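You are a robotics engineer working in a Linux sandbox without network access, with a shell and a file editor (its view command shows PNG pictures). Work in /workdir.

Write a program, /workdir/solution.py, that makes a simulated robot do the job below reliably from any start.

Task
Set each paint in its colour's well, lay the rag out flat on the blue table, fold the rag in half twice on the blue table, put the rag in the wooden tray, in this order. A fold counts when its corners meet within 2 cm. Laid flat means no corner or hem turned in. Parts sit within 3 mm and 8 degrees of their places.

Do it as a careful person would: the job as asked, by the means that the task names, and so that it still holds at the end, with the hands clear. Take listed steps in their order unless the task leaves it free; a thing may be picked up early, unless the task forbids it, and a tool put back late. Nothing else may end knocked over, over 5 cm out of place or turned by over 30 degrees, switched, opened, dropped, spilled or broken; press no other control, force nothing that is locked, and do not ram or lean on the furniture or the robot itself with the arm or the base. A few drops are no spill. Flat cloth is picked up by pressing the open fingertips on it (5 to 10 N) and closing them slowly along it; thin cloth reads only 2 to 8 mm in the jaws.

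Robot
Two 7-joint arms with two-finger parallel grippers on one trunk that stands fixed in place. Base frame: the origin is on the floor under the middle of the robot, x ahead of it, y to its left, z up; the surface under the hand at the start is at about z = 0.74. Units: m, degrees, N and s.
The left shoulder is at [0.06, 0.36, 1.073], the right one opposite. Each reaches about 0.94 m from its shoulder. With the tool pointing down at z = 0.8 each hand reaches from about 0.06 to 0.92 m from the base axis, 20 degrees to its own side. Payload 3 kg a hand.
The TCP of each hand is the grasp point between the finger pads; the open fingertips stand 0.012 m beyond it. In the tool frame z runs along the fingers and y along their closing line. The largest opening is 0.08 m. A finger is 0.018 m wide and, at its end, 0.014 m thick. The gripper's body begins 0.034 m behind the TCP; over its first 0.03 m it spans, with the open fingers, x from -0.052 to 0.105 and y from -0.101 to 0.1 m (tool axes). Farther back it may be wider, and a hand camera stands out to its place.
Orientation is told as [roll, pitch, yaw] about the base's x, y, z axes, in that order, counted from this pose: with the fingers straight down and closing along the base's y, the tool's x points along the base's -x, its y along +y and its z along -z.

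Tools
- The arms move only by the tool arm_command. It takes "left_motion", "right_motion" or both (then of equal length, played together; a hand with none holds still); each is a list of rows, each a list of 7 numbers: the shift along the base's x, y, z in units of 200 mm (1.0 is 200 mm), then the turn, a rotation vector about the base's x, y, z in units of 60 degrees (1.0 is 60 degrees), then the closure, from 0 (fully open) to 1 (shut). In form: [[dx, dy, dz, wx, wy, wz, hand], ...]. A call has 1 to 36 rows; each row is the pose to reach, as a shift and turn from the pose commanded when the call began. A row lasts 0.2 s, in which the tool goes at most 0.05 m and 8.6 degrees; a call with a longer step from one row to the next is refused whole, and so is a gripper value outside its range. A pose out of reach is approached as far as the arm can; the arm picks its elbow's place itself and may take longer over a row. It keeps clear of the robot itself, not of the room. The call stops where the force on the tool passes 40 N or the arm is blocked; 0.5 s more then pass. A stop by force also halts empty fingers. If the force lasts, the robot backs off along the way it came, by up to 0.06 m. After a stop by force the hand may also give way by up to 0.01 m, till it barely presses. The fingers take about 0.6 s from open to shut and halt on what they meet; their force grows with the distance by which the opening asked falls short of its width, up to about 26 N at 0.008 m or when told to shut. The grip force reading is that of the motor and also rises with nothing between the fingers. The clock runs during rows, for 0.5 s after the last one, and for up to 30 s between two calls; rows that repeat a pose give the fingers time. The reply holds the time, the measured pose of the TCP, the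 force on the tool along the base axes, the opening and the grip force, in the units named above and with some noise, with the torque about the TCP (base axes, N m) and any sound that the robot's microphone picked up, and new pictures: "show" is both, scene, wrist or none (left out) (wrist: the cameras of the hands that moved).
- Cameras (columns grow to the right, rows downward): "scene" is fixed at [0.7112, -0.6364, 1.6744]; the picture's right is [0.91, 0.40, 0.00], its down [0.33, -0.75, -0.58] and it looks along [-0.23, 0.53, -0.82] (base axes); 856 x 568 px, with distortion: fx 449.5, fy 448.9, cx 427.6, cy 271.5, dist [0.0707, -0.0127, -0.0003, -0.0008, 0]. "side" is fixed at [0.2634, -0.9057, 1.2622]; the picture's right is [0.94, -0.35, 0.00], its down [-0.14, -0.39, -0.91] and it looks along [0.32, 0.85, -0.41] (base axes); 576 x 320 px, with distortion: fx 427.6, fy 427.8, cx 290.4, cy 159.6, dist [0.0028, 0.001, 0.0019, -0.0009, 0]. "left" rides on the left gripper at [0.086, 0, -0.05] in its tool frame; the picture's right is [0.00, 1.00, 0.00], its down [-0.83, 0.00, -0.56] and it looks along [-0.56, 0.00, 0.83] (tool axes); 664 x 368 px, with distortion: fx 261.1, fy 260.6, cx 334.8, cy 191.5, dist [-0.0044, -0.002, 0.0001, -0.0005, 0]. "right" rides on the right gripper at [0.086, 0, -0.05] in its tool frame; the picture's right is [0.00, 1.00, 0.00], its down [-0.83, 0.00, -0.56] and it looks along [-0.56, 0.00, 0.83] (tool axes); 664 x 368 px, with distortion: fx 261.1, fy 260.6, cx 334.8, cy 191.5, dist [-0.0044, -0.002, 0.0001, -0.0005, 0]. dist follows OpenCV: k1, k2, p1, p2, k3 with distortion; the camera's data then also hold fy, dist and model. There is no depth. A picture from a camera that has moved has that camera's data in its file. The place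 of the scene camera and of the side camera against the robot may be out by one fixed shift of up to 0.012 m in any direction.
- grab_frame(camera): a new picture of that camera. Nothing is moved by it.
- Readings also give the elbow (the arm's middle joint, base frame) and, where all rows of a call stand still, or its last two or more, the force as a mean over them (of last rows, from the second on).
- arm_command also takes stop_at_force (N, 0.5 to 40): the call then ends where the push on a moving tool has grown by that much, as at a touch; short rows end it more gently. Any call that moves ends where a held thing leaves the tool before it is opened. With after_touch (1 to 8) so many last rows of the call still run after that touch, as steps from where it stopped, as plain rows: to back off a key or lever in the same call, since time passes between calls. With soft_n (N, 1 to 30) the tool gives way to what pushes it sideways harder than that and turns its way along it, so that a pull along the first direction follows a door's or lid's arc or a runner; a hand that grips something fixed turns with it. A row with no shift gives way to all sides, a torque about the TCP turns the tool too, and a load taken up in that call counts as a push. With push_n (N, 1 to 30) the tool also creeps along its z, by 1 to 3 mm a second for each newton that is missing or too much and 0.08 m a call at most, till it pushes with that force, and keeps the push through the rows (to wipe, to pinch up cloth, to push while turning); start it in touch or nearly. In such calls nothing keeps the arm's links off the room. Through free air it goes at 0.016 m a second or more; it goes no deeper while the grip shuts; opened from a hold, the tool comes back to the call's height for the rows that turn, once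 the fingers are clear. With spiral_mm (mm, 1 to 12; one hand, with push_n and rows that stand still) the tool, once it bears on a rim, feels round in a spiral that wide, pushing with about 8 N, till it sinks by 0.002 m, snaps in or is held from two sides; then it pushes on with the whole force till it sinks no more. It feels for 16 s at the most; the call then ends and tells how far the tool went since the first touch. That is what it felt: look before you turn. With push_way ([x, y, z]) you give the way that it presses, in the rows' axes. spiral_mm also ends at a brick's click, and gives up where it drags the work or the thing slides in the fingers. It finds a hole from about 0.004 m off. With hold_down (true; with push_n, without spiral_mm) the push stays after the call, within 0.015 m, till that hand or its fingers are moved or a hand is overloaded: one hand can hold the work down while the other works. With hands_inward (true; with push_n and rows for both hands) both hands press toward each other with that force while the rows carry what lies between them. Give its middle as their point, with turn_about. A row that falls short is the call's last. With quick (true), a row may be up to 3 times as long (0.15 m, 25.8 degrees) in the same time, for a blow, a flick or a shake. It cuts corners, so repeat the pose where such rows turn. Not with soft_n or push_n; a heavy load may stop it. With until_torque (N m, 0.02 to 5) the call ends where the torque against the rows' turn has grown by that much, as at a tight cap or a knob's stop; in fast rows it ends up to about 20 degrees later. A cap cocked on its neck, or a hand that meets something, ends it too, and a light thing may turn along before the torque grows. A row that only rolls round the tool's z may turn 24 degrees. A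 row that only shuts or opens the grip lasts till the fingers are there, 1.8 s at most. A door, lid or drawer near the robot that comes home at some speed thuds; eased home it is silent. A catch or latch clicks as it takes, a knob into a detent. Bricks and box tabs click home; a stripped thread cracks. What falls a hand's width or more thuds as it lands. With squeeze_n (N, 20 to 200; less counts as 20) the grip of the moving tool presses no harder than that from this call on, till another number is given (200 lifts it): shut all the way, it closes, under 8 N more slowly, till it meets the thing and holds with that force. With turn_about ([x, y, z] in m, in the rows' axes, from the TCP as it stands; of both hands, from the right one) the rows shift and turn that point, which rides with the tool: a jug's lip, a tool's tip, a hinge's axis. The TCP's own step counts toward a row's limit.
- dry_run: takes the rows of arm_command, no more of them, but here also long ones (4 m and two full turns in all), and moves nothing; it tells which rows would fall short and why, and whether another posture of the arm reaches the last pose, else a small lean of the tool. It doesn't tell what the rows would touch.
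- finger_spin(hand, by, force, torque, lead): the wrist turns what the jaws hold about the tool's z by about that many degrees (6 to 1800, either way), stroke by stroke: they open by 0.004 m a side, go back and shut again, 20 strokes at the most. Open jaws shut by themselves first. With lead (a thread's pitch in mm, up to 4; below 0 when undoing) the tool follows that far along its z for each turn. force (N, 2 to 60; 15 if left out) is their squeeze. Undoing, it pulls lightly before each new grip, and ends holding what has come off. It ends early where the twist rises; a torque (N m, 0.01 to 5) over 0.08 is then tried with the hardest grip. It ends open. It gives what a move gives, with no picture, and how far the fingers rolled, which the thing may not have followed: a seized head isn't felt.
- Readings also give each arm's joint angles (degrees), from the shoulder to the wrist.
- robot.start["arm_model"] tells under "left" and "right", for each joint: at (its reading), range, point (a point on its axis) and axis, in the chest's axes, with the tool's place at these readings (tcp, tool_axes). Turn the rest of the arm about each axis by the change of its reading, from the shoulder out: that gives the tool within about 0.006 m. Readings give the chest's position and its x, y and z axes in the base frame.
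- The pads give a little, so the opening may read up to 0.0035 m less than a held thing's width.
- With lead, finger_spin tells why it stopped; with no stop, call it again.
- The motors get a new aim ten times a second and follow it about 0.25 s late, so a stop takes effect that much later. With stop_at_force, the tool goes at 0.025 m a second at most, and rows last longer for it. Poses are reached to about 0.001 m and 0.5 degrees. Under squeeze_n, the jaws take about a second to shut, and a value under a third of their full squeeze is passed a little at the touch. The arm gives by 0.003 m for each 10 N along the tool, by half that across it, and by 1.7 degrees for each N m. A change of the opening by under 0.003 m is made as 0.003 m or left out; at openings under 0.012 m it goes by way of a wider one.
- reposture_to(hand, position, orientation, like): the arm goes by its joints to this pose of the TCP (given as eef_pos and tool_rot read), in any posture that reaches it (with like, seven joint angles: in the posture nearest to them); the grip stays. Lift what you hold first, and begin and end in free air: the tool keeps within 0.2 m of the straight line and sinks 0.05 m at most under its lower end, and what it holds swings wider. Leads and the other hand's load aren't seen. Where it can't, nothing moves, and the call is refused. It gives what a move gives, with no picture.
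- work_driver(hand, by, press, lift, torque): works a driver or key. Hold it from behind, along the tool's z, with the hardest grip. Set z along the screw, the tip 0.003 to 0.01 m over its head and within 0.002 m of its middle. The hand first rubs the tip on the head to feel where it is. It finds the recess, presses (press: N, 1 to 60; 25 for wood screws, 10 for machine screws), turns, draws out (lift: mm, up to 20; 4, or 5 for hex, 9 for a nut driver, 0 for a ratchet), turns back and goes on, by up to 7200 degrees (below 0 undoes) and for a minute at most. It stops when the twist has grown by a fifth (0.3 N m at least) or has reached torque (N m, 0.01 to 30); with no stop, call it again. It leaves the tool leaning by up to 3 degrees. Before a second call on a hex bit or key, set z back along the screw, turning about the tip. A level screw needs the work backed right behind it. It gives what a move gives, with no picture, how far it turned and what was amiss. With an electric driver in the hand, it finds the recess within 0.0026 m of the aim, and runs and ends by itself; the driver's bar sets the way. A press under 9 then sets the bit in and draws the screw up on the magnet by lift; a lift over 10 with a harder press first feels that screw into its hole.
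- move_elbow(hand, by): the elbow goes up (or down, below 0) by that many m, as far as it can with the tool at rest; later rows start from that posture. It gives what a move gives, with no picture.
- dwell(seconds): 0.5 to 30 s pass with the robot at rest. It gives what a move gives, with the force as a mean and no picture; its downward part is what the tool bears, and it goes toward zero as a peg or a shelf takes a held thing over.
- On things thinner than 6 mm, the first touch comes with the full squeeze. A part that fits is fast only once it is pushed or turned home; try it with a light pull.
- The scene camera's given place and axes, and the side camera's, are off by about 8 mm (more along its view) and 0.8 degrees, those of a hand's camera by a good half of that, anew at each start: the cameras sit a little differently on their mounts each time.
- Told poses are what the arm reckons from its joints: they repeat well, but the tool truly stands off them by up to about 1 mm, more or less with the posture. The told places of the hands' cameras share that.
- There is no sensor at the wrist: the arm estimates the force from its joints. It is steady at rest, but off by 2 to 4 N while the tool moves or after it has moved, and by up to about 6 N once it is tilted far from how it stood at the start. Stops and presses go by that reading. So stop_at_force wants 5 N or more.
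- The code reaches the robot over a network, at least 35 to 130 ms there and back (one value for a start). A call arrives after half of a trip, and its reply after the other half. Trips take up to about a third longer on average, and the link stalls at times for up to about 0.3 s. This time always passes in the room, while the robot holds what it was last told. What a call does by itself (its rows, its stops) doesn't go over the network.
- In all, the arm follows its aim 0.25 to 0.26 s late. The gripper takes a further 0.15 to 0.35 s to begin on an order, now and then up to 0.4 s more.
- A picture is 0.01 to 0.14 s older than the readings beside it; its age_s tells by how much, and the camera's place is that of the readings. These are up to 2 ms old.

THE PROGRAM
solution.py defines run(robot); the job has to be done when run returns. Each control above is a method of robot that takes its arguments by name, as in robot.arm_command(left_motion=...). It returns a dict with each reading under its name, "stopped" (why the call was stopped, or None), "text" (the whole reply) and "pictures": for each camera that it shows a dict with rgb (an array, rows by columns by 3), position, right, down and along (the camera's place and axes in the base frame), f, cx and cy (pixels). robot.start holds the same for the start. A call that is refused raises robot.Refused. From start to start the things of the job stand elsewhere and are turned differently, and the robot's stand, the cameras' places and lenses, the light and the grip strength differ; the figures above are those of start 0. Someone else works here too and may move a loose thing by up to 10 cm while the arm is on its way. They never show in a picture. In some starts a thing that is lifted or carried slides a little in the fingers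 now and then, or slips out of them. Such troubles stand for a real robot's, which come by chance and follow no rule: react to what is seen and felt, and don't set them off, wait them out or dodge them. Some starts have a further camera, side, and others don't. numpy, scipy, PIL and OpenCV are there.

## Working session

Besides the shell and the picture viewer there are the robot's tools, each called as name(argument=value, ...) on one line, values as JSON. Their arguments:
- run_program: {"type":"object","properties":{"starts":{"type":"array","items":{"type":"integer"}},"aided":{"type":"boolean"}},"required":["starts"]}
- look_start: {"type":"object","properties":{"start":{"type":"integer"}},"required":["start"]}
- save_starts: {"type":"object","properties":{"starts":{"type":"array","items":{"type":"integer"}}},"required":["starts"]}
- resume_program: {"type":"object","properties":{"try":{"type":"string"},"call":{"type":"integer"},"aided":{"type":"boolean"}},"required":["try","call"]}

Start 0 reads:
time: 0.0
left_eef_pos: [0.4789, 0.409, 1.0287]
left_tool_rot: [0.0, 0.0, 0.1]
left_contact_force: [0.0, 0.0, 0.0]
left_moment: [0.0, 0.0, 0.0]
left_finger_gap: 0.08
left_grasp_force: 0.1
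left_joint angles: [-9.6, -18.7, 2.8, 145.4, 1.2, 53.4, -7.5]
left_elbow: [0.037, 0.352, 1.399]
right_eef_pos: [0.5186, -0.1074, 0.991]
right_tool_rot: [0.0, 0.0, 0.0]
right_contact_force: [0.0, 0.0, 0.0]
right_moment: [0.0, 0.0, 0.0]
right_finger_gap: 0.08
right_grasp_force: 0.1
right_joint angles: [24.4, 1.5, 4.4, 129.3, -0.2, 49.2, 28.9]
right_elbow: [0.14, -0.317, 1.3871]
chest position: [0.0001, 0.0002, 1.073]
chest axes: [[1.0, 0.0004, 0.0], [-0.0004, 1.0, 0.0], [0.0, 0.0, 1.0]]
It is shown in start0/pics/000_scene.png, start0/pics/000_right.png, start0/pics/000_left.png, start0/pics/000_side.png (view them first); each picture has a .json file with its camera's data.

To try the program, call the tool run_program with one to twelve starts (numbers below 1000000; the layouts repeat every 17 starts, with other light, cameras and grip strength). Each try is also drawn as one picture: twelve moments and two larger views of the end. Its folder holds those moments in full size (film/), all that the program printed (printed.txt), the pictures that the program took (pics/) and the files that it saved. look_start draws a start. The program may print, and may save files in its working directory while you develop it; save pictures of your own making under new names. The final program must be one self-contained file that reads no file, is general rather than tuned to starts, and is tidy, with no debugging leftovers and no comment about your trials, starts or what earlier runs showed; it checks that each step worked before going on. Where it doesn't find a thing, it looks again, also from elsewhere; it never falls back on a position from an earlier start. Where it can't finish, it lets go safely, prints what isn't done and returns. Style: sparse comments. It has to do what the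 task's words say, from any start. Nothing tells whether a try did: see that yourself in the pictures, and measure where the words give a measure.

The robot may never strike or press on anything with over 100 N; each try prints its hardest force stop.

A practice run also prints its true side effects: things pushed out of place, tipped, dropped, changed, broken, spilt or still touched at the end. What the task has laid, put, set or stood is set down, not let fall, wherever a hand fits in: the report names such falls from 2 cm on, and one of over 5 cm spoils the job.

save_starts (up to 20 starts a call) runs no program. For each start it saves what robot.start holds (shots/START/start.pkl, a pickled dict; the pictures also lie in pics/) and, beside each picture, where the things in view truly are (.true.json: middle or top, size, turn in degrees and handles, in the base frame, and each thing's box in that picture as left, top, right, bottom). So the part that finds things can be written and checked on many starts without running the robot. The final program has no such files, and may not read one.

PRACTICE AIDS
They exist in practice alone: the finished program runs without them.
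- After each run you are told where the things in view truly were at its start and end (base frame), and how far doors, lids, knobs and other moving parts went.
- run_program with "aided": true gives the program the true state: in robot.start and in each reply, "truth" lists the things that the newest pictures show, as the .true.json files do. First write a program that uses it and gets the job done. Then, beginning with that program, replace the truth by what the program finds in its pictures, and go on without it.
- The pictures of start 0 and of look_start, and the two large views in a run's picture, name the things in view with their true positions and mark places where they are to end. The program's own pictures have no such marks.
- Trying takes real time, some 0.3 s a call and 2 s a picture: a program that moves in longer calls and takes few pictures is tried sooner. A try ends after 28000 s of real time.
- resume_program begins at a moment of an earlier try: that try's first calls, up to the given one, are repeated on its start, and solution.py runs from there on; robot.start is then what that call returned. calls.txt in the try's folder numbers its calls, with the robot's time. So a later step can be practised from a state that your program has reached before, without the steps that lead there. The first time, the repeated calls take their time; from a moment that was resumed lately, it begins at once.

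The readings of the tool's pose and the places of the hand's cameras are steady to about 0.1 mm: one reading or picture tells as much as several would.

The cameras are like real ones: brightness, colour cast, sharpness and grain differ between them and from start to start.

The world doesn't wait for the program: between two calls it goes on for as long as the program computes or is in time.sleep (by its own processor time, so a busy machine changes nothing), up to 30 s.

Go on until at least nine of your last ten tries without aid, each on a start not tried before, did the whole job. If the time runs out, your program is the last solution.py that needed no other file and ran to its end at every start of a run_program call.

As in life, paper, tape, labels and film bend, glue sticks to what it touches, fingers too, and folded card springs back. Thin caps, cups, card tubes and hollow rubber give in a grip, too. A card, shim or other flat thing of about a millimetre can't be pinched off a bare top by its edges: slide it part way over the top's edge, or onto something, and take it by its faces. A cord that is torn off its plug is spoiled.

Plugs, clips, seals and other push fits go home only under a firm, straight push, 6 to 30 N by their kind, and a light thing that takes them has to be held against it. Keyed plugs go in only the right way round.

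```bash
cd /workdir; ls -laR . | head -50; cat start0/pics/*.json; nproc; free -g; python3 -V
```

```text
.:
total 16
drwxr-xr-x  4 agent agent 4096 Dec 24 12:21 .
drwxr-xr-x 22 root  root  4096 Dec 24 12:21 ..
drwxr-xr-x  2 agent agent 4096 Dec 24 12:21 pics
drwxr-xr-x  3 agent agent 4096 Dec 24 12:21 start0

./pics:
total 8
drwxr-xr-x 2 agent agent 4096 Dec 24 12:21 .
drwxr-xr-x 4 agent agent 4096 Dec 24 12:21 ..

./start0:
total 12
drwxr-xr-x 3 agent agent 4096 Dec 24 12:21 .
drwxr-xr-x 4 agent agent 4096 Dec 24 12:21 ..
drwxr-xr-x 2 agent agent 4096 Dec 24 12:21 pics

./start0/pics:
total 1444
drwxr-xr-x 2 agent agent   4096 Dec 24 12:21 .
drwxr-xr-x 3 agent agent   4096 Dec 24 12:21 ..
-rw-r--r-- 1 agent agent    270 Jan  1  1970 000_left.json
-rw-r--r-- 1 agent agent 287748 Jan  1  1970 000_left.png
-rw-r--r-- 1 agent agent    273 Jan  1  1970 000_right.json
-rw-r--r-- 1 agent agent 320559 Jan  1  1970 000_right.png
-rw-r--r-- 1 agent agent    276 Jan  1  1970 000_scene.json
-rw-r--r-- 1 agent agent 578527 Jan  1  1970 000_scene.png
-rw-r--r-- 1 agent agent    275 Jan  1  1970 000_side.json
-rw-r--r-- 1 agent agent 257769 Jan  1  1970 000_side.png
{"position": [0.3927, 0.409, 1.079], "right": [-0.0022, 1.0, 0.0011], "down": [0.8281, 0.0012, 0.5606], "along": [0.5606, 0.0021, -0.8281], "f": 261.1, "cx": 334.8, "cy": 191.5, "fy": 260.6, "dist": [-0.0044, -0.002, 0.0001, -0.0005, 0], "model": "radial", "age_s": 0.1}{"position": [0.432, -0.1082, 1.0419], "right": [-0.001, 1.0, 0.0015], "down": [0.8279, 0.0001, 0.5608], "along": [0.5608, 0.0018, -0.8279], "f": 261.1, "cx": 334.8, "cy": 191.5, "fy": 260.6, "dist": [-0.0044, -0.002, 0.0001, -0.0005, 0], "model": "radial", "age_s": 0.102}{"position": [0.7112, -0.6364, 1.6744], "right": [0.9143, 0.4049, 0.0], "down": [0.3312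, -0.7479, -0.5753], "along": [-0.233, 0.526, -0.8179], "f": 449.5, "cx": 427.6, "cy": 271.5, "fy": 448.9, "dist": [0.0707, -0.0127, -0.0003, -0.0008, 0], "model": "radial", "age_s": 0.087}{"position": [0.2634, -0.9057, 1.2622], "right": [0.9369, -0.3495, 0.0], "down": [-0.1446, -0.3876, -0.9104], "along": [0.3182, 0.853, -0.4137], "f": 427.6, "cx": 290.4, "cy": 159.6, "fy": 427.8, "dist": [0.0028, 0.001, 0.0019, -0.0009, 0], "model": "radial", "age_s": 0.104}2
               total        used        free      shared  buff/cache   available
Mem:               3           0           3           0           0           3
Swap:              0           0           0
Python 3.13.15
```

View /workdir/start0/pics/000_scene.png

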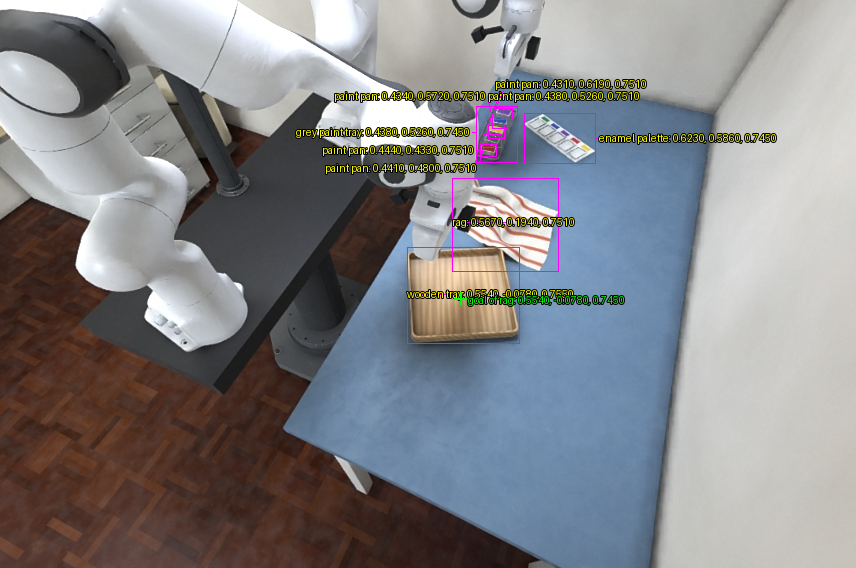

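View /workdir/start0/pics/000_right.png

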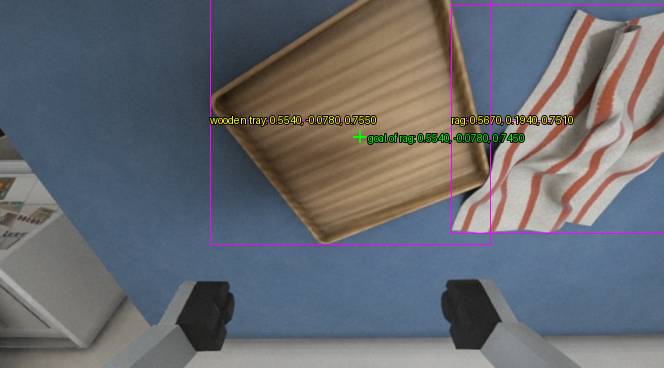

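View /workdir/start0/pics/000_left.png

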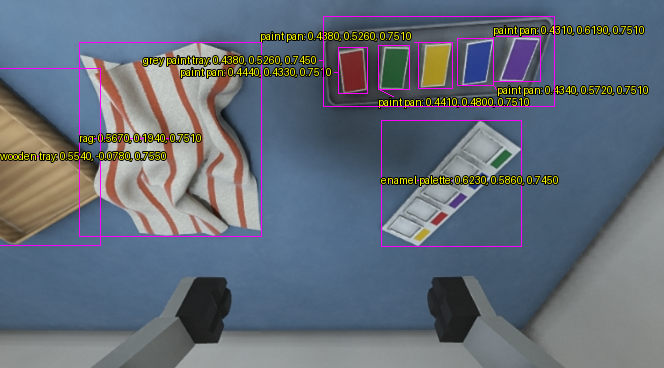

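View /workdir/start0/pics/000_side.png

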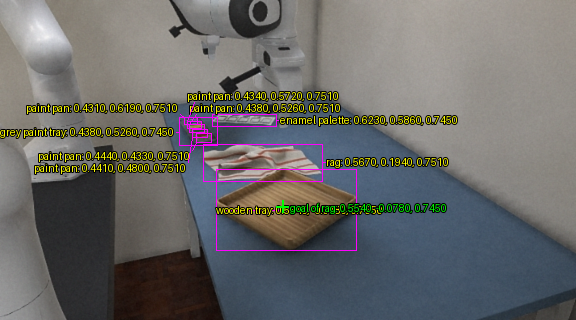

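save_starts(starts=[0,1,2,3,4,5,6,7,8,9,10,11,12,13,14,15,16])

```text
shots/0: start.pkl, pics/000_scene.true.json, pics/000_right.true.json, pics/000_left.true.json, pics/000_side.true.json
shots/1: start.pkl, pics/000_scene.true.json, pics/000_right.true.json, pics/000_left.true.json, pics/000_side.true.json
shots/2: start.pkl, pics/000_scene.true.json, pics/000_right.true.json, pics/000_left.true.json, pics/000_side.true.json
shots/3: start.pkl, pics/000_scene.true.json, pics/000_right.true.json, pics/000_left.true.json, pics/000_side.true.json
shots/4: start.pkl, pics/000_scene.true.json, pics/000_right.true.json, pics/000_left.true.json, pics/000_side.true.json
shots/5: start.pkl, pics/000_scene.true.json, pics/000_right.true.json, pics/000_left.true.json, pics/000_side.true.json
shots/6: start.pkl, pics/000_scene.true.json, pics/000_right.true.json, pics/000_left.true.json, pics/000_side.true.json
shots/7: start.pkl, pics/000_scene.true.json, pics/000_right.true.json, pics/000_left.true.json, pics/000_side.true.json
shots/8: start.pkl, pics/000_scene.true.json, pics/000_right.true.json, pics/000_left.true.json, pics/000_side.true.json
shots/9: start.pkl, pics/000_scene.true.json, pics/000_right.true.json, pics/000_left.true.json, pics/000_side.true.json
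shots/10: start.pkl, pics/000_scene.true.json, pics/000_right.true.json, pics/000_left.true.json, pics/000_side.true.json
shots/11: start.pkl, pics/000_scene.true.json, pics/000_right.true.json, pics/000_left.true.json, pics/000_side.true.json
shots/12: start.pkl, pics/000_scene.true.json, pics/000_right.true.json, pics/000_left.true.json, pics/000_side.true.json
shots/13: start.pkl, pics/000_scene.true.json, pics/000_right.true.json, pics/000_left.true.json, pics/000_side.true.json
shots/14: start.pkl, pics/000_scene.true.json, pics/000_right.true.json, pics/000_left.true.json, pics/000_side.true.json
shots/15: start.pkl, pics/000_scene.true.json, pics/000_right.true.json, pics/000_left.true.json, pics/000_side.true.json
shots/16: start.pkl, pics/000_scene.true.json, pics/000_right.true.json, pics/000_left.true.json, pics/000_side.true.json
```

```bash
cd /workdir; ls shots/0 shots/0/pics; cat shots/0/pics/000_scene.true.json; echo; python3 -c "
import pickle
s=pickle.load(open('shots/0/start.pkl','rb'))
for k,v in s.items():
    if k=='pictures':
        for c,p in v.items():
            print(c,{a:(b if a!='rgb' else b.shape) for a,b in p.items()})
    else: print(k,':',v)
"; pip list 2>/dev/null; which gcc g++ cc
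```

```text
shots/0:
pics
start.pkl

shots/0/pics:
000_left.json
000_left.png
000_left.true.json
000_right.json
000_right.png
000_right.true.json
000_scene.json
000_scene.png
000_scene.true.json
000_side.json
000_side.png
000_side.true.json
{"time_s": 0.0, "things": [{"name": "enamel palette", "centre": [0.623, 0.586, 0.745], "size": [0.224, 0.084, 0.01], "yaw": 150.0, "tilt": 0, "foot_top_z": [0.74, 0.75], "box": [524, 113, 595, 163]}, {"name": "paint pan", "centre": [0.438, 0.526, 0.751], "size": [0.028, 0.044, 0.015], "yaw": -86.0, "tilt": 0, "foot_top_z": [0.744, 0.759], "box": [488, 125, 504, 138]}, {"name": "paint pan", "centre": [0.444, 0.433, 0.751], "size": [0.028, 0.044, 0.015], "yaw": -81.0, "tilt": 0, "foot_top_z": [0.744, 0.759], "box": [480, 144, 496, 156]}, {"name": "paint pan", "centre": [0.431, 0.619, 0.751], "size": [0.028, 0.044, 0.015], "yaw": -91.0, "tilt": 0, "foot_top_z": [0.744, 0.759], "box": [495, 108, 512, 119]}, {"name": "paint pan", "centre": [0.434, 0.572, 0.751], "size": [0.028, 0.044, 0.015], "yaw": -81.0, "tilt": 0, "foot_top_z": [0.744, 0.759], "box": [492, 117, 507, 128]}, {"name": "paint pan", "centre": [0.441, 0.48, 0.751], "size": [0.028, 0.044, 0.015], "yaw": -91.0, "tilt": 0, "foot_top_z": [0.744, 0.759], "box": [483, 134, 501, 147]}, {"name": "rag", "centre": [0.567, 0.194, 0.751], "corners": [[0.43, 0.12, 0.744], [0.711, 0.072, 0.741], [0.704, 0.285, 0.741], [0.431, 0.308, 0.744]], "top_z": 0.783, "own_corners": [[0.426, 0.294, 0.741], [0.43, 0.12, 0.744], [0.711, 0.072, 0.741], [0.704, 0.285, 0.741]], "lies_open": 0.58, "box": [452, 178, 558, 271]}, {"name": "blue table", "top": [0.695, 0.19, 0.74], "size": [1.38, 0.68], "yaw": 90.0}, {"name": "cloth tray", "top": [0.554, -0.078, 0.745], "size": [0.23, 0.23], "yaw": -62.0}, {"name":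 "wooden tray", "centre": [0.554, -0.078, 0.755], "size": [0.24, 0.24, 0.03], "yaw": -62.0, "tilt": 0, "foot_top_z": [0.74, 0.77], "box": [407, 247, 519, 343]}, {"name": "grey paint tray", "centre": [0.438, 0.526, 0.745], "size": [0.25, 0.08, 0.011], "yaw": -86.0, "tilt": 0, "foot_top_z": [0.74, 0.751], "box": [476, 106, 517, 162]}]}
stopped : None
text : time: 0.0
left_eef_pos: [0.4789, 0.409, 1.0287]
left_tool_rot: [0.0, 0.0, 0.1]
left_contact_force: [0.0, 0.0, 0.0]
left_moment: [0.0, 0.0, 0.0]
left_finger_gap: 0.08
left_grasp_force: 0.1
left_joint angles: [-9.6, -18.7, 2.8, 145.4, 1.2, 53.4, -7.5]
left_elbow: [0.037, 0.352, 1.399]
right_eef_pos: [0.5186, -0.1074, 0.991]
right_tool_rot: [0.0, 0.0, 0.0]
right_contact_force: [0.0, 0.0, 0.0]
right_moment: [0.0, 0.0, 0.0]
right_finger_gap: 0.08
right_grasp_force: 0.1
right_joint angles: [24.4, 1.5, 4.4, 129.3, -0.2, 49.2, 28.9]
right_elbow: [0.14, -0.317, 1.3871]
chest position: [0.0001, 0.0002, 1.073]
chest axes: [[1.0, 0.0004, 0.0], [-0.0004, 1.0, 0.0], [0.0, 0.0, 1.0]]
time : 0.0
left_eef_pos : [0.4789, 0.409, 1.0287]
left_tool_rot : [0.0, 0.0, 0.1]
left_contact_force : [0.0, 0.0, 0.0]
left_moment : [0.0, 0.0, 0.0]
left_finger_gap : 0.08
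left_grasp_force : 0.1
left_joint angles : [-9.6, -18.7, 2.8, 145.4, 1.2, 53.4, -7.5]
left_elbow : [0.037, 0.352, 1.399]
right_eef_pos : [0.5186, -0.1074, 0.991]
right_tool_rot : [0.0, 0.0, 0.0]
right_contact_force : [0.0, 0.0, 0.0]
right_moment : [0.0, 0.0, 0.0]
right_finger_gap : 0.08
right_grasp_force : 0.1
right_joint angles : [24.4, 1.5, 4.4, 129.3, -0.2, 49.2, 28.9]
right_elbow : [0.14, -0.317, 1.3871]
chest position : [0.0001, 0.0002, 1.073]
chest axes : [[1.0, 0.0004, 0.0], [-0.0004, 1.0, 0.0], [0.0, 0.0, 1.0]]
scene {'position': array([ 0.7112, -0.6364,  1.6744]), 'right': array([0.9143, 0.4049, 0.    ]), 'down': array([ 0.3312, -0.7479, -0.5753]), 'along': array([-0.233 ,  0.526 , -0.8179]), 'f': 449.5, 'cx': 427.6, 'cy': 271.5, 'fy': 448.9, 'dist': array([ 0.0707, -0.0127, -0.0003, -0.0008,  0.    ]), 'model': 'radial', 'age_s': 0.087, 'rgb': (568, 856, 3)}
right {'position': array([ 0.432 , -0.1082,  1.0419]), 'right': array([-0.001 ,  1.    ,  0.0015]), 'down': array([8.279e-01, 1.000e-04, 5.608e-01]), 'along': array([ 0.5608,  0.0018, -0.8279]), 'f': 261.1, 'cx': 334.8, 'cy': 191.5, 'fy': 260.6, 'dist': array([-0.0044, -0.002 ,  0.0001, -0.0005,  0.    ]), 'model': 'radial', 'age_s': 0.102, 'rgb': (368, 664, 3)}
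left {'position': array([0.3927, 0.409 , 1.079 ]), 'right': array([-0.0022,  1.    ,  0.0011]), 'down': array([0.8281, 0.0012, 0.5606]), 'along': array([ 0.5606,  0.0021, -0.8281]), 'f': 261.1, 'cx': 334.8, 'cy': 191.5, 'fy': 260.6, 'dist': array([-0.0044, -0.002 ,  0.0001, -0.0005,  0.    ]), 'model': 'radial', 'age_s': 0.1, 'rgb': (368, 664, 3)}
side {'position': array([ 0.2634, -0.9057,  1.2622]), 'right': array([ 0.9369, -0.3495,  0.    ]), 'down': array([-0.1446, -0.3876, -0.9104]), 'along': array([ 0.3182,  0.853 , -0.4137]), 'f': 427.6, 'cx': 290.4, 'cy': 159.6, 'fy': 427.8, 'dist': array([ 0.0028,  0.001 ,  0.0019, -0.0009,  0.    ]), 'model': 'radial', 'age_s': 0.104, 'rgb': (320, 576, 3)}
arm_model : {'left': {'at': [-9.6, -18.74, 2.84, 145.37, 1.19, 53.37, -7.53], 'range': [[-164.0, 164.0], [-99.0, 99.0], [-164.0, 164.0], [6.0, 174.0], [-164.0, 164.0], [-33.0, 179.0], [-209.0, 119.0]], 'point': [[0.06, 0.36, 0.0], [0.06, 0.36, 0.0], [-0.0401, 0.3431, 0.2993], [0.0375, 0.352, 0.3257], [0.3919, 0.3976, 0.1627], [0.3919, 0.3976, 0.1627], [0.4791, 0.4092, 0.0556]], 'axis': [[0.0, 0.0, -1.0], [-0.1668, 0.986, 0.0], [0.3167, 0.0536, -0.947], [-0.1202, 0.9926, 0.0159], [-0.7953, -0.1059, 0.5969], [-0.1326, 0.9912, -0.0008], [0.0002, 0.0008, 1.0]], 'slides': [False, False, False, False, False, False, False], 'tcp': [0.4791, 0.4091, -0.0444], 'tool_axes': [[-1.0, -0.0016, 0.0002], [-0.0016, 1.0, -0.0008], [-0.0002, -0.0008, -1.0]]}, 'right': {'at': [24.4, 1.52, 4.41, 129.33, -0.16, 49.15, 28.9], 'range': [[-164.0, 164.0], [-99.0, 99.0], [-164.0, 164.0], [6.0, 174.0], [-164.0, 164.0], [-33.0, 179.0], [-209.0, 119.0]], 'point': [[0.06, -0.36, 0.0], [0.06, -0.36, 0.0], [0.0677, -0.3565, 0.3159], [0.1399, -0.3168, 0.3137], [0.4415, -0.1505, 0.1249], [0.4415, -0.1505, 0.1249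], [0.5185, -0.1079, 0.0179]], 'axis': [[0.0, 0.0, 1.0], [-0.4131, 0.9107, 0.0], [0.0242, 0.011, 0.9996], [-0.4819, 0.8762, 0.002], [0.6621, 0.3657, -0.6541], [-0.4835, 0.8754, -0.0001], [0.0, -0.0001, -1.0]], 'slides': [False, False, False, False, False, False, False], 'tcp': [0.5185, -0.1079, -0.0821], 'tool_axes': [[-1.0, -0.0003, 0.0], [-0.0003, 1.0, -0.0001], [0.0, -0.0001, -1.0]]}}which: no gcc in (/usr/local/sbin:/usr/local/bin:/usr/sbin:/usr/bin:/sbin:/bin)
which: no g++ in (/usr/local/sbin:/usr/local/bin:/usr/sbin:/usr/bin:/sbin:/bin)
which: no cc in (/usr/local/sbin:/usr/local/bin:/usr/sbin:/usr/bin:/sbin:/bin)
```

```bash
cd /workdir; python3 -c "
import numpy,scipy,cv2,PIL; print(numpy.__version__,scipy.__version__,cv2.__version__,PIL.__version__)
import pkgutil; print([m.name for m in pkgutil.iter_modules() if 'site-packages' in str(m.module_finder)])
"
mkdir -p dev; cat > dev/m1.py <<'E'
import json,pickle,numpy as np,cv2
ims=[];L=[];R=[]
for s in range(17):
    S=pickle.load(open(f'shots/{s}/start.pkl','rb'))
    T={}
    for c in S['pictures']:
        for t in json.load(open(f'shots/{s}/pics/000_{c}.true.json'))['things']:
            t.pop('box',None); T[json.dumps(t)]=t
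    print('--',s,list(S['pictures']),S['left_eef_pos'],S['left_tool_rot'],S['right_eef_pos'],S['chest position'])
    for t in sorted(T.values(),key=lambda t:t['name']):
        if t['name']=='cloth tray':continue
        print('  ',{k:v for k,v in t.items() if k not in('tilt','corners')}.values())
    ims.append(cv2.resize(S['pictures']['scene']['rgb'],(640,425),interpolation=cv2.INTER_AREA))
    L.append(cv2.resize(np.hstack([S['pictures']['right']['rgb'],S['pictures']['left']['rgb']]),(1000,277),interpolation=cv2.INTER_AREA))
ims.append(ims[0]*0);L.append(L[0]*0)
cv2.imwrite('dev/a.png',np.vstack([np.hstack(ims[i:i+3]) for i in (0,3,6)])[...,::-1])
cv2.imwrite('dev/b.png',np.vstack([np.hstack(ims[i:i+3]) for i in (9,12,15)])[...,::-1])
cv2.imwrite('dev/c.png',np.vstack([np.hstack(L[i:i+2]) for i in (0,2,4,6,8)])[...,::-1])
cv2.imwrite('dev/d.png',np.vstack([np.hstack(L[i:i+2]) for i in (10,12,14,16)])[...,::-1])
E
python3 dev/m1.py | sed 's/dict_values//'
```

```text
2.3.5 1.16.1 4.12.0 12.3.0
['OpenGL', 'PIL', 'absl', 'etils', 'fsspec', 'glfw', 'importlib_resources', 'mujoco', 'numpy', 'scipy', 'typing_extensions', 'zipp']
-- 0 ['scene', 'right', 'left', 'side'] [0.4789, 0.409, 1.0287] [0.0, 0.0, 0.1] [0.5186, -0.1074, 0.991] [0.0001, 0.0002, 1.073]
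   (['blue table', [0.695, 0.19, 0.74], [1.38, 0.68], 90.0])
   (['enamel palette', [0.623, 0.586, 0.745], [0.224, 0.084, 0.01], 150.0, [0.74, 0.75]])
   (['grey paint tray', [0.438, 0.526, 0.745], [0.25, 0.08, 0.011], -86.0, [0.74, 0.751]])
   (['paint pan', [0.438, 0.526, 0.751], [0.028, 0.044, 0.015], -86.0, [0.744, 0.759]])
   (['paint pan', [0.444, 0.433, 0.751], [0.028, 0.044, 0.015], -81.0, [0.744, 0.759]])
   (['paint pan', [0.431, 0.619, 0.751], [0.028, 0.044, 0.015], -91.0, [0.744, 0.759]])
   (['paint pan', [0.434, 0.572, 0.751], [0.028, 0.044, 0.015], -81.0, [0.744, 0.759]])
   (['paint pan', [0.441, 0.48, 0.751], [0.028, 0.044, 0.015], -91.0, [0.744, 0.759]])
   (['rag', [0.567, 0.194, 0.751], 0.783, [[0.426, 0.294, 0.741], [0.43, 0.12, 0.744], [0.711, 0.072, 0.741], [0.704, 0.285, 0.741]], 0.58])
   (['wooden tray', [0.554, -0.078, 0.755], [0.24, 0.24, 0.03], -62.0, [0.74, 0.77]])
-- 1 ['scene', 'right', 'left', 'side'] [0.507, 0.4184, 1.0636] [0.0, -0.2, 0.1] [0.6491, -0.1064, 1.0223] [0.0001, -0.0, 1.073]
   (['blue table', [0.645, 0.19, 0.74], [1.38, 0.68], 90.0])
   (['enamel palette', [0.578, 0.441, 0.745], [0.224, 0.084, 0.01], -78.0, [0.74, 0.75]])
   (['grey paint tray', [0.404, 0.49, 0.745], [0.25, 0.08, 0.011], -69.0, [0.74, 0.751]])
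   (['paint pan', [0.404, 0.49, 0.751], [0.028, 0.044, 0.015], -69.0, [0.744, 0.759]])
   (['paint pan', [0.437, 0.404, 0.751], [0.028, 0.044, 0.015], -64.0, [0.744, 0.759]])
   (['paint pan', [0.371, 0.577, 0.751], [0.028, 0.044, 0.015], -74.0, [0.744, 0.759]])
   (['paint pan', [0.387, 0.534, 0.751], [0.028, 0.044, 0.015], -64.0, [0.744, 0.759]])
   (['paint pan', [0.421, 0.447, 0.751], [0.028, 0.044, 0.015], -74.0, [0.744, 0.759]])
   (['rag', [0.517, 0.194, 0.751], 0.783, [[0.376, 0.294, 0.741], [0.38, 0.12, 0.744], [0.659, 0.072, 0.741], [0.654, 0.285, 0.741]], 0.57])
   (['wooden tray', [0.501, -0.035, 0.755], [0.24, 0.24, 0.03], -96.0, [0.74, 0.77]])
-- 2 ['scene', 'right', 'left', 'side'] [0.5931, 0.2093, 0.9998] [0.0, 0.1, 0.2] [0.5592, -0.197, 1.0747] [-0.0, -0.0002, 1.0729]
   (['blue table', [0.845, 0.09, 0.74], [1.38, 0.68], 90.0])
   (['enamel palette', [0.778, 0.439, 0.745], [0.224, 0.084, 0.01], 165.0, [0.74, 0.75]])
   (['grey paint tray', [0.573, 0.366, 0.745], [0.25, 0.08, 0.011], -85.0, [0.74, 0.751]])
   (['paint pan', [0.573, 0.366, 0.751], [0.028, 0.044, 0.015], -85.0, [0.744, 0.759]])
   (['paint pan', [0.582, 0.273, 0.751], [0.028, 0.044, 0.015], -80.0, [0.744, 0.759]])
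   (['paint pan', [0.564, 0.458, 0.751], [0.028, 0.044, 0.015], -90.0, [0.744, 0.759]])
   (['paint pan', [0.569, 0.412, 0.751], [0.028, 0.044, 0.015], -80.0, [0.744, 0.759]])
   (['paint pan', [0.577, 0.32, 0.751], [0.028, 0.044, 0.015], -90.0, [0.744, 0.759]])
   (['rag', [0.717, 0.095, 0.752], 0.782, [[0.575, 0.195, 0.741], [0.58, 0.019, 0.744], [0.859, -0.027, 0.741], [0.854, 0.186, 0.741]], 0.57])
   (['wooden tray', [0.777, -0.135, 0.755], [0.24, 0.24, 0.03], -116.0, [0.74, 0.77]])
-- 3 ['scene', 'right', 'left', 'side'] [0.4116, 0.3153, 1.0466] [0.0, 0.0, 0.0] [0.6203, -0.1972, 1.0686] [-0.0, 0.0001, 1.0729]
   (['blue table', [0.795, 0.19, 0.74], [1.38, 0.68], 90.0])
   (['enamel palette', [0.725, 0.496, 0.745], [0.224, 0.084, 0.01], 147.0, [0.74, 0.75]])
   (['grey paint tray', [0.518, 0.484, 0.745], [0.25, 0.08, 0.011], -90.0, [0.74, 0.751]])
   (['paint pan', [0.518, 0.484, 0.751], [0.028, 0.044, 0.015], -90.0, [0.744, 0.759]])
   (['paint pan', [0.518, 0.391, 0.751], [0.028, 0.044, 0.015], -85.0, [0.744, 0.759]])
   (['paint pan', [0.518, 0.577, 0.751], [0.028, 0.044, 0.015], -95.0, [0.744, 0.759]])
   (['paint pan', [0.518, 0.53, 0.751], [0.028, 0.044, 0.015], -85.0, [0.744, 0.759]])
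   (['paint pan', [0.518, 0.438, 0.751], [0.028, 0.044, 0.015], -95.0, [0.744, 0.759]])
   (['rag', [0.667, 0.194, 0.75], 0.783, [[0.526, 0.294, 0.741], [0.529, 0.12, 0.744], [0.814, 0.073, 0.741], [0.804, 0.285, 0.741]], 0.59])
   (['wooden tray', [0.716, -0.063, 0.755], [0.24, 0.24, 0.03], -87.0, [0.74, 0.77]])
-- 4 ['scene', 'right', 'left', 'side'] [0.5342, 0.3787, 1.0804] [0.0, 0.0, 0.1] [0.6047, -0.0006, 1.0481] [-0.0, -0.0, 1.0729]
   (['blue table', [0.795, 0.29, 0.74], [1.38, 0.68], 90.0])
   (['enamel palette', [0.721, 0.623, 0.745], [0.224, 0.084, 0.01], 96.0, [0.74, 0.75]])
   (['grey paint tray', [0.531, 0.595, 0.745], [0.25, 0.08, 0.011], -88.0, [0.74, 0.751]])
   (['paint pan', [0.531, 0.595, 0.751], [0.028, 0.044, 0.015], -88.0, [0.744, 0.759]])
   (['paint pan', [0.535, 0.502, 0.751], [0.028, 0.044, 0.015], -83.0, [0.744, 0.759]])
   (['paint pan', [0.527, 0.688, 0.751], [0.028, 0.044, 0.015], -93.0, [0.744, 0.759]])
   (['paint pan', [0.529, 0.641, 0.751], [0.028, 0.044, 0.015], -83.0, [0.744, 0.759]])
   (['paint pan', [0.533, 0.548, 0.751], [0.028, 0.044, 0.015], -93.0, [0.744, 0.759]])
   (['rag', [0.667, 0.294, 0.75], 0.783, [[0.526, 0.394, 0.741], [0.529, 0.22, 0.744], [0.814, 0.173, 0.741], [0.804, 0.385, 0.741]], 0.59])
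   (['wooden tray', [0.633, 0.043, 0.755], [0.24, 0.24, 0.03], -120.0, [0.74, 0.77]])
-- 5 ['scene', 'right', 'left', 'side'] [0.4678, 0.2792, 1.0356] [0.0, 0.0, 0.1] [0.6562, -0.2128, 1.0683] [0.0002, -0.0, 1.073]
   (['blue table', [0.795, 0.19, 0.74], [1.38, 0.68], 90.0])
   (['enamel palette', [0.686, 0.438, 0.745], [0.224, 0.084, 0.01], 100.0, [0.74, 0.75]])
   (['grey paint tray', [0.531, 0.524, 0.745], [0.25, 0.08, 0.011], -98.0, [0.74, 0.751]])
   (['paint pan', [0.531, 0.524, 0.751], [0.028, 0.044, 0.015], -98.0, [0.744, 0.759]])
   (['paint pan', [0.518, 0.432, 0.751], [0.028, 0.044, 0.015], -93.0, [0.744, 0.759]])
   (['paint pan', [0.544, 0.616, 0.751], [0.028, 0.044, 0.015], -103.0, [0.744, 0.759]])
   (['paint pan', [0.537, 0.57, 0.751], [0.028, 0.044, 0.015], -93.0, [0.744, 0.759]])
   (['paint pan', [0.525, 0.478, 0.751], [0.028, 0.044, 0.015], -103.0, [0.744, 0.759]])
   (['rag', [0.667, 0.194, 0.75], 0.783, [[0.525, 0.294, 0.741], [0.529, 0.12, 0.744], [0.814, 0.073, 0.741], [0.804, 0.286, 0.741]], 0.59])
   (['wooden tray', [0.665, -0.062, 0.755], [0.24, 0.24, 0.03], -94.0, [0.74, 0.77]])
-- 6 ['scene', 'right', 'left', 'side'] [0.5196, 0.3089, 1.0761] [0.0, 0.0, 0.0] [0.5622, -0.1797, 0.9908] [-0.0001, -0.0, 1.0731]
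   (['blue table', [0.595, 0.14, 0.74], [1.38, 0.68], 90.0])
   (['enamel palette', [0.499, 0.372, 0.745], [0.224, 0.084, 0.01], 59.0, [0.74, 0.75]])
   (['grey paint tray', [0.314, 0.455, 0.745], [0.25, 0.08, 0.011], -86.0, [0.74, 0.751]])
   (['paint pan', [0.314, 0.455, 0.751], [0.028, 0.044, 0.015], -86.0, [0.744, 0.759]])
   (['paint pan', [0.321, 0.362, 0.751], [0.028, 0.044, 0.015], -81.0, [0.744, 0.759]])
   (['paint pan', [0.307, 0.547, 0.751], [0.028, 0.044, 0.015], -91.0, [0.744, 0.759]])
   (['paint pan', [0.31, 0.501, 0.751], [0.028, 0.044, 0.015], -81.0, [0.744, 0.759]])
   (['paint pan', [0.317, 0.408, 0.751], [0.028, 0.044, 0.015], -91.0, [0.744, 0.759]])
   (['rag', [0.467, 0.144, 0.75], 0.783, [[0.326, 0.244, 0.741], [0.329, 0.07, 0.744], [0.614, 0.023, 0.741], [0.604, 0.235, 0.741]], 0.59])
   (['wooden tray', [0.512, -0.154, 0.755], [0.24, 0.24, 0.03], -74.0, [0.74, 0.77]])
-- 7 ['scene', 'right', 'left', 'side'] [0.5206, 0.1992, 0.9936] [0.0, 0.0, 0.0] [0.5375, -0.2668, 1.0481] [-0.0001, -0.0001, 1.0729]
   (['blue table', [0.695, 0.09, 0.74], [1.38, 0.68], 90.0])
   (['enamel palette', [0.63, 0.363, 0.745], [0.224, 0.084, 0.01], -29.0, [0.74, 0.75]])
   (['grey paint tray', [0.429, 0.368, 0.745], [0.25, 0.08, 0.011], -81.0, [0.74, 0.751]])
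   (['paint pan', [0.429, 0.368, 0.751], [0.028, 0.044, 0.015], -81.0, [0.744, 0.759]])
   (['paint pan', [0.444, 0.276, 0.751], [0.028, 0.044, 0.015], -76.0, [0.744, 0.759]])
   (['paint pan', [0.414, 0.459, 0.751], [0.028, 0.044, 0.015], -86.0, [0.744, 0.759]])
   (['paint pan', [0.422, 0.413, 0.751], [0.028, 0.044, 0.015], -76.0, [0.744, 0.759]])
   (['paint pan', [0.437, 0.322, 0.751], [0.028, 0.044, 0.015], -86.0, [0.744, 0.759]])
   (['rag', [0.567, 0.094, 0.751], 0.783, [[0.426, 0.194, 0.741], [0.43, 0.019, 0.744], [0.714, -0.027, 0.741], [0.704, 0.186, 0.741]], 0.58])
   (['wooden tray', [0.587, -0.158, 0.755], [0.24, 0.24, 0.03], -114.0, [0.74, 0.77]])
-- 8 ['scene', 'right', 'left', 'side'] [0.5332, 0.2837, 1.0341] [0.0, 0.1, 0.1] [0.5255, -0.2199, 1.0095] [-0.0, 0.0, 1.073]
   (['blue table', [0.695, 0.14, 0.74], [1.38, 0.68], 90.0])
   (['enamel palette', [0.585, 0.395, 0.745], [0.224, 0.084, 0.01], -96.0, [0.74, 0.75]])
   (['grey paint tray', [0.461, 0.417, 0.745], [0.25, 0.08, 0.011], -96.0, [0.74, 0.751]])
   (['paint pan', [0.461, 0.417, 0.751], [0.028, 0.044, 0.015], -96.0, [0.744, 0.759]])
   (['paint pan', [0.45, 0.324, 0.751], [0.028, 0.044, 0.015], -91.0, [0.744, 0.759]])
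   (['paint pan', [0.471, 0.509, 0.751], [0.028, 0.044, 0.015], -101.0, [0.744, 0.759]])
   (['paint pan', [0.466, 0.463, 0.751], [0.028, 0.044, 0.015], -91.0, [0.744, 0.759]])
   (['paint pan', [0.456, 0.37, 0.751], [0.028, 0.044, 0.015], -101.0, [0.744, 0.759]])
   (['rag', [0.567, 0.145, 0.752], 0.784, [[0.426, 0.244, 0.741], [0.43, 0.07, 0.744], [0.705, 0.035, 0.769], [0.703, 0.236, 0.741]], 0.55])
   (['wooden tray', [0.582, -0.078, 0.755], [0.24, 0.24, 0.03], -81.0, [0.74, 0.77]])
-- 9 ['scene', 'right', 'left', 'side'] [0.5429, 0.2821, 1.0766] [0.0, 0.0, 0.0] [0.595, -0.217, 1.0671] [-0.0001, 0.0001, 1.0729]
   (['blue table', [0.745, 0.14, 0.74], [1.38, 0.68], 90.0])
   (['enamel palette', [0.653, 0.397, 0.745], [0.224, 0.084, 0.01], -96.0, [0.74, 0.75]])
   (['grey paint tray', [0.494, 0.487, 0.745], [0.25, 0.08, 0.011], -103.0, [0.74, 0.751]])
   (['paint pan', [0.494, 0.487, 0.751], [0.028, 0.044, 0.015], -103.0, [0.744, 0.759]])
   (['paint pan', [0.473, 0.396, 0.751], [0.028, 0.044, 0.015], -98.0, [0.744, 0.759]])
   (['paint pan', [0.516, 0.577, 0.751], [0.028, 0.044, 0.015], -108.0, [0.744, 0.759]])
   (['paint pan', [0.505, 0.532, 0.751], [0.028, 0.044, 0.015], -98.0, [0.744, 0.759]])
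   (['paint pan', [0.484, 0.441, 0.751], [0.028, 0.044, 0.015], -108.0, [0.744, 0.759]])
   (['rag', [0.617, 0.144, 0.75], 0.783, [[0.476, 0.244, 0.741], [0.479, 0.07, 0.744], [0.764, 0.023, 0.741], [0.754, 0.235, 0.741]], 0.59])
   (['wooden tray', [0.62, -0.118, 0.755], [0.24, 0.24, 0.03], -122.0, [0.74, 0.77]])
-- 10 ['scene', 'right', 'left', 'side'] [0.506, 0.3315, 1.0453] [0.1, 0.0, -0.1] [0.6353, -0.0387, 1.0335] [0.0001, 0.0, 1.073]
   (['blue table', [0.695, 0.24, 0.74], [1.38, 0.68], 90.0])
   (['enamel palette', [0.577, 0.557, 0.745], [0.224, 0.084, 0.01], 84.0, [0.74, 0.75]])
   (['grey paint tray', [0.419, 0.531, 0.745], [0.25, 0.08, 0.011], -83.0, [0.74, 0.751]])
   (['paint pan', [0.419, 0.531, 0.751], [0.028, 0.044, 0.015], -83.0, [0.744, 0.759]])
   (['paint pan', [0.43, 0.439, 0.751], [0.028, 0.044, 0.015], -78.0, [0.744, 0.759]])
   (['paint pan', [0.408, 0.623, 0.751], [0.028, 0.044, 0.015], -88.0, [0.744, 0.759]])
   (['paint pan', [0.414, 0.577, 0.751], [0.028, 0.044, 0.015], -78.0, [0.744, 0.759]])
   (['paint pan', [0.425, 0.485, 0.751], [0.028, 0.044, 0.015], -88.0, [0.744, 0.759]])
   (['rag', [0.567, 0.244, 0.75], 0.783, [[0.426, 0.344, 0.741], [0.429, 0.17, 0.744], [0.714, 0.123, 0.741], [0.704, 0.335, 0.741]], 0.59])
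   (['wooden tray', [0.636, -0.047, 0.755], [0.24, 0.24, 0.03], -86.0, [0.74, 0.77]])
-- 11 ['scene', 'right', 'left', 'side'] [0.4893, 0.2959, 1.0613] [0.0, 0.0, 0.1] [0.4918, -0.1771, 1.0533] [-0.0, 0.0001, 1.073]
   (['blue table', [0.695, 0.14, 0.74], [1.38, 0.68], 90.0])
   (['enamel palette', [0.632, 0.472, 0.745], [0.224, 0.084, 0.01], -14.0, [0.74, 0.75]])
   (['grey paint tray', [0.429, 0.47, 0.745], [0.25, 0.08, 0.011], -98.0, [0.74, 0.751]])
   (['paint pan', [0.429, 0.47, 0.751], [0.028, 0.044, 0.015], -98.0, [0.744, 0.759]])
   (['paint pan', [0.416, 0.378, 0.751], [0.028, 0.044, 0.015], -93.0, [0.744, 0.759]])
   (['paint pan', [0.442, 0.562, 0.751], [0.028, 0.044, 0.015], -103.0, [0.744, 0.759]])
   (['paint pan', [0.435, 0.516, 0.751], [0.028, 0.044, 0.015], -93.0, [0.744, 0.759]])
   (['paint pan', [0.423, 0.424, 0.751], [0.028, 0.044, 0.015], -103.0, [0.744, 0.759]])
   (['rag', [0.567, 0.144, 0.75], 0.783, [[0.425, 0.244, 0.741], [0.429, 0.07, 0.744], [0.714, 0.023, 0.741], [0.704, 0.236, 0.741]], 0.59])
   (['wooden tray', [0.485, -0.171, 0.755], [0.24, 0.24, 0.03], -91.0, [0.74, 0.77]])
-- 12 ['scene', 'right', 'left', 'side'] [0.5194, 0.3844, 1.0384] [0.0, 0.0, 0.0] [0.6459, -0.1517, 1.0638] [-0.0, 0.0, 1.073]
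   (['blue table', [0.795, 0.24, 0.74], [1.38, 0.68], 90.0])
   (['enamel palette', [0.667, 0.545, 0.745], [0.224, 0.084, 0.01], -101.0, [0.74, 0.75]])
   (['grey paint tray', [0.533, 0.552, 0.745], [0.25, 0.08, 0.011], -87.0, [0.74, 0.751]])
   (['paint pan', [0.533, 0.552, 0.751], [0.028, 0.044, 0.015], -87.0, [0.744, 0.759]])
   (['paint pan', [0.538, 0.459, 0.751], [0.028, 0.044, 0.015], -82.0, [0.744, 0.759]])
   (['paint pan', [0.528, 0.645, 0.751], [0.028, 0.044, 0.015], -92.0, [0.744, 0.759]])
   (['paint pan', [0.53, 0.598, 0.751], [0.028, 0.044, 0.015], -82.0, [0.744, 0.759]])
   (['paint pan', [0.535, 0.505, 0.751], [0.028, 0.044, 0.015], -92.0, [0.744, 0.759]])
   (['rag', [0.667, 0.244, 0.75], 0.783, [[0.525, 0.344, 0.741], [0.529, 0.17, 0.744], [0.814, 0.123, 0.741], [0.804, 0.336, 0.741]], 0.59])
   (['wooden tray', [0.75, -0.062, 0.755], [0.24, 0.24, 0.03], -97.0, [0.74, 0.77]])
-- 13 ['scene', 'right', 'left', 'side'] [0.5277, 0.1999, 1.0118] [0.0, -0.1, 0.0] [0.5424, -0.1986, 1.0552] [-0.0, 0.0, 1.0731]
   (['blue table', [0.695, 0.09, 0.74], [1.38, 0.68], 90.0])
   (['enamel palette', [0.621, 0.31, 0.745], [0.224, 0.084, 0.01], 88.0, [0.74, 0.75]])
   (['grey paint tray', [0.469, 0.42, 0.745], [0.25, 0.08, 0.011], -76.0, [0.74, 0.751]])
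   (['paint pan', [0.469, 0.42, 0.751], [0.028, 0.044, 0.015], -76.0, [0.744, 0.759]])
   (['paint pan', [0.491, 0.33, 0.751], [0.028, 0.044, 0.015], -71.0, [0.744, 0.759]])
   (['paint pan', [0.448, 0.511, 0.751], [0.028, 0.044, 0.015], -81.0, [0.744, 0.759]])
   (['paint pan', [0.458, 0.466, 0.751], [0.028, 0.044, 0.015], -71.0, [0.744, 0.759]])
   (['paint pan', [0.48, 0.375, 0.751], [0.028, 0.044, 0.015], -81.0, [0.744, 0.759]])
   (['rag', [0.567, 0.094, 0.75], 0.783, [[0.426, 0.194, 0.741], [0.429, 0.02, 0.744], [0.714, -0.027, 0.741], [0.704, 0.185, 0.741]], 0.59])
   (['wooden tray', [0.642, -0.185, 0.755], [0.24, 0.24, 0.03], -96.0, [0.74, 0.77]])
-- 14 ['scene', 'right', 'left', 'side'] [0.4193, 0.3069, 1.0703] [0.0, 0.0, 0.0] [0.5449, -0.124, 1.0478] [-0.0001, -0.0001, 1.073]
   (['blue table', [0.695, 0.24, 0.74], [1.38, 0.68], 90.0])
   (['enamel palette', [0.63, 0.506, 0.745], [0.224, 0.084, 0.01], 105.0, [0.74, 0.75]])
   (['grey paint tray', [0.443, 0.534, 0.745], [0.25, 0.08, 0.011], -98.0, [0.74, 0.751]])
   (['paint pan', [0.443, 0.534, 0.751], [0.028, 0.044, 0.015], -98.0, [0.744, 0.759]])
   (['paint pan', [0.429, 0.442, 0.751], [0.028, 0.044, 0.015], -93.0, [0.744, 0.759]])
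   (['paint pan', [0.456, 0.626, 0.751], [0.028, 0.044, 0.015], -103.0, [0.744, 0.759]])
   (['paint pan', [0.449, 0.58, 0.751], [0.028, 0.044, 0.015], -93.0, [0.744, 0.759]])
   (['paint pan', [0.436, 0.488, 0.751], [0.028, 0.044, 0.015], -103.0, [0.744, 0.759]])
   (['rag', [0.567, 0.245, 0.752], 0.783, [[0.426, 0.344, 0.741], [0.43, 0.169, 0.744], [0.705, 0.124, 0.741], [0.703, 0.336, 0.741]], 0.57])
   (['wooden tray', [0.544, 0.02, 0.755], [0.24, 0.24, 0.03], -88.0, [0.74, 0.77]])
-- 15 ['scene', 'right', 'left', 'side'] [0.5725, 0.278, 1.0693] [0.0, 0.1, 0.0] [0.6277, -0.2164, 1.0487] [0.0001, -0.0002, 1.073]
   (['blue table', [0.745, 0.14, 0.74], [1.38, 0.68], 90.0])
   (['enamel palette', [0.669, 0.414, 0.745], [0.224, 0.084, 0.01], 155.0, [0.74, 0.75]])
   (['grey paint tray', [0.461, 0.435, 0.745], [0.25, 0.08, 0.011], -89.0, [0.74, 0.751]])
   (['paint pan', [0.461, 0.435, 0.751], [0.028, 0.044, 0.015], -89.0, [0.744, 0.759]])
   (['paint pan', [0.462, 0.342, 0.751], [0.028, 0.044, 0.015], -84.0, [0.744, 0.759]])
   (['paint pan', [0.459, 0.527, 0.751], [0.028, 0.044, 0.015], -94.0, [0.744, 0.759]])
   (['paint pan', [0.46, 0.481, 0.751], [0.028, 0.044, 0.015], -84.0, [0.744, 0.759]])
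   (['paint pan', [0.461, 0.388, 0.751], [0.028, 0.044, 0.015], -94.0, [0.744, 0.759]])
   (['rag', [0.617, 0.145, 0.752], 0.783, [[0.476, 0.244, 0.741], [0.479, 0.07, 0.744], [0.754, 0.023, 0.741], [0.753, 0.237, 0.741]], 0.57])
   (['wooden tray', [0.635, -0.104, 0.755], [0.24, 0.24, 0.03], -63.0, [0.74, 0.77]])
-- 16 ['scene', 'right', 'left', 'side'] [0.4069, 0.3331, 1.0591] [0.1, 0.0, 0.0] [0.5437, -0.088, 1.0169] [-0.0001, -0.0001, 1.0729]
   (['blue table', [0.745, 0.24, 0.74], [1.38, 0.68], 90.0])
   (['enamel palette', [0.633, 0.579, 0.745], [0.224, 0.084, 0.01], -103.0, [0.74, 0.75]])
   (['grey paint tray', [0.483, 0.574, 0.745], [0.25, 0.08, 0.011], -86.0, [0.74, 0.751]])
   (['paint pan', [0.483, 0.574, 0.751], [0.028, 0.044, 0.015], -86.0, [0.744, 0.759]])
   (['paint pan', [0.49, 0.481, 0.751], [0.028, 0.044, 0.015], -81.0, [0.744, 0.759]])
   (['paint pan', [0.476, 0.666, 0.751], [0.028, 0.044, 0.015], -91.0, [0.744, 0.759]])
   (['paint pan', [0.479, 0.62, 0.751], [0.028, 0.044, 0.015], -81.0, [0.744, 0.759]])
   (['paint pan', [0.486, 0.527, 0.751], [0.028, 0.044, 0.015], -91.0, [0.744, 0.759]])
   (['rag', [0.616, 0.246, 0.754], 0.79, [[0.476, 0.337, 0.741], [0.481, 0.172, 0.746], [0.752, 0.115, 0.741], [0.751, 0.337, 0.741]], 0.57])
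   (['wooden tray', [0.59, 0.034, 0.755], [0.24, 0.24, 0.03], -67.0, [0.74, 0.77]])
```

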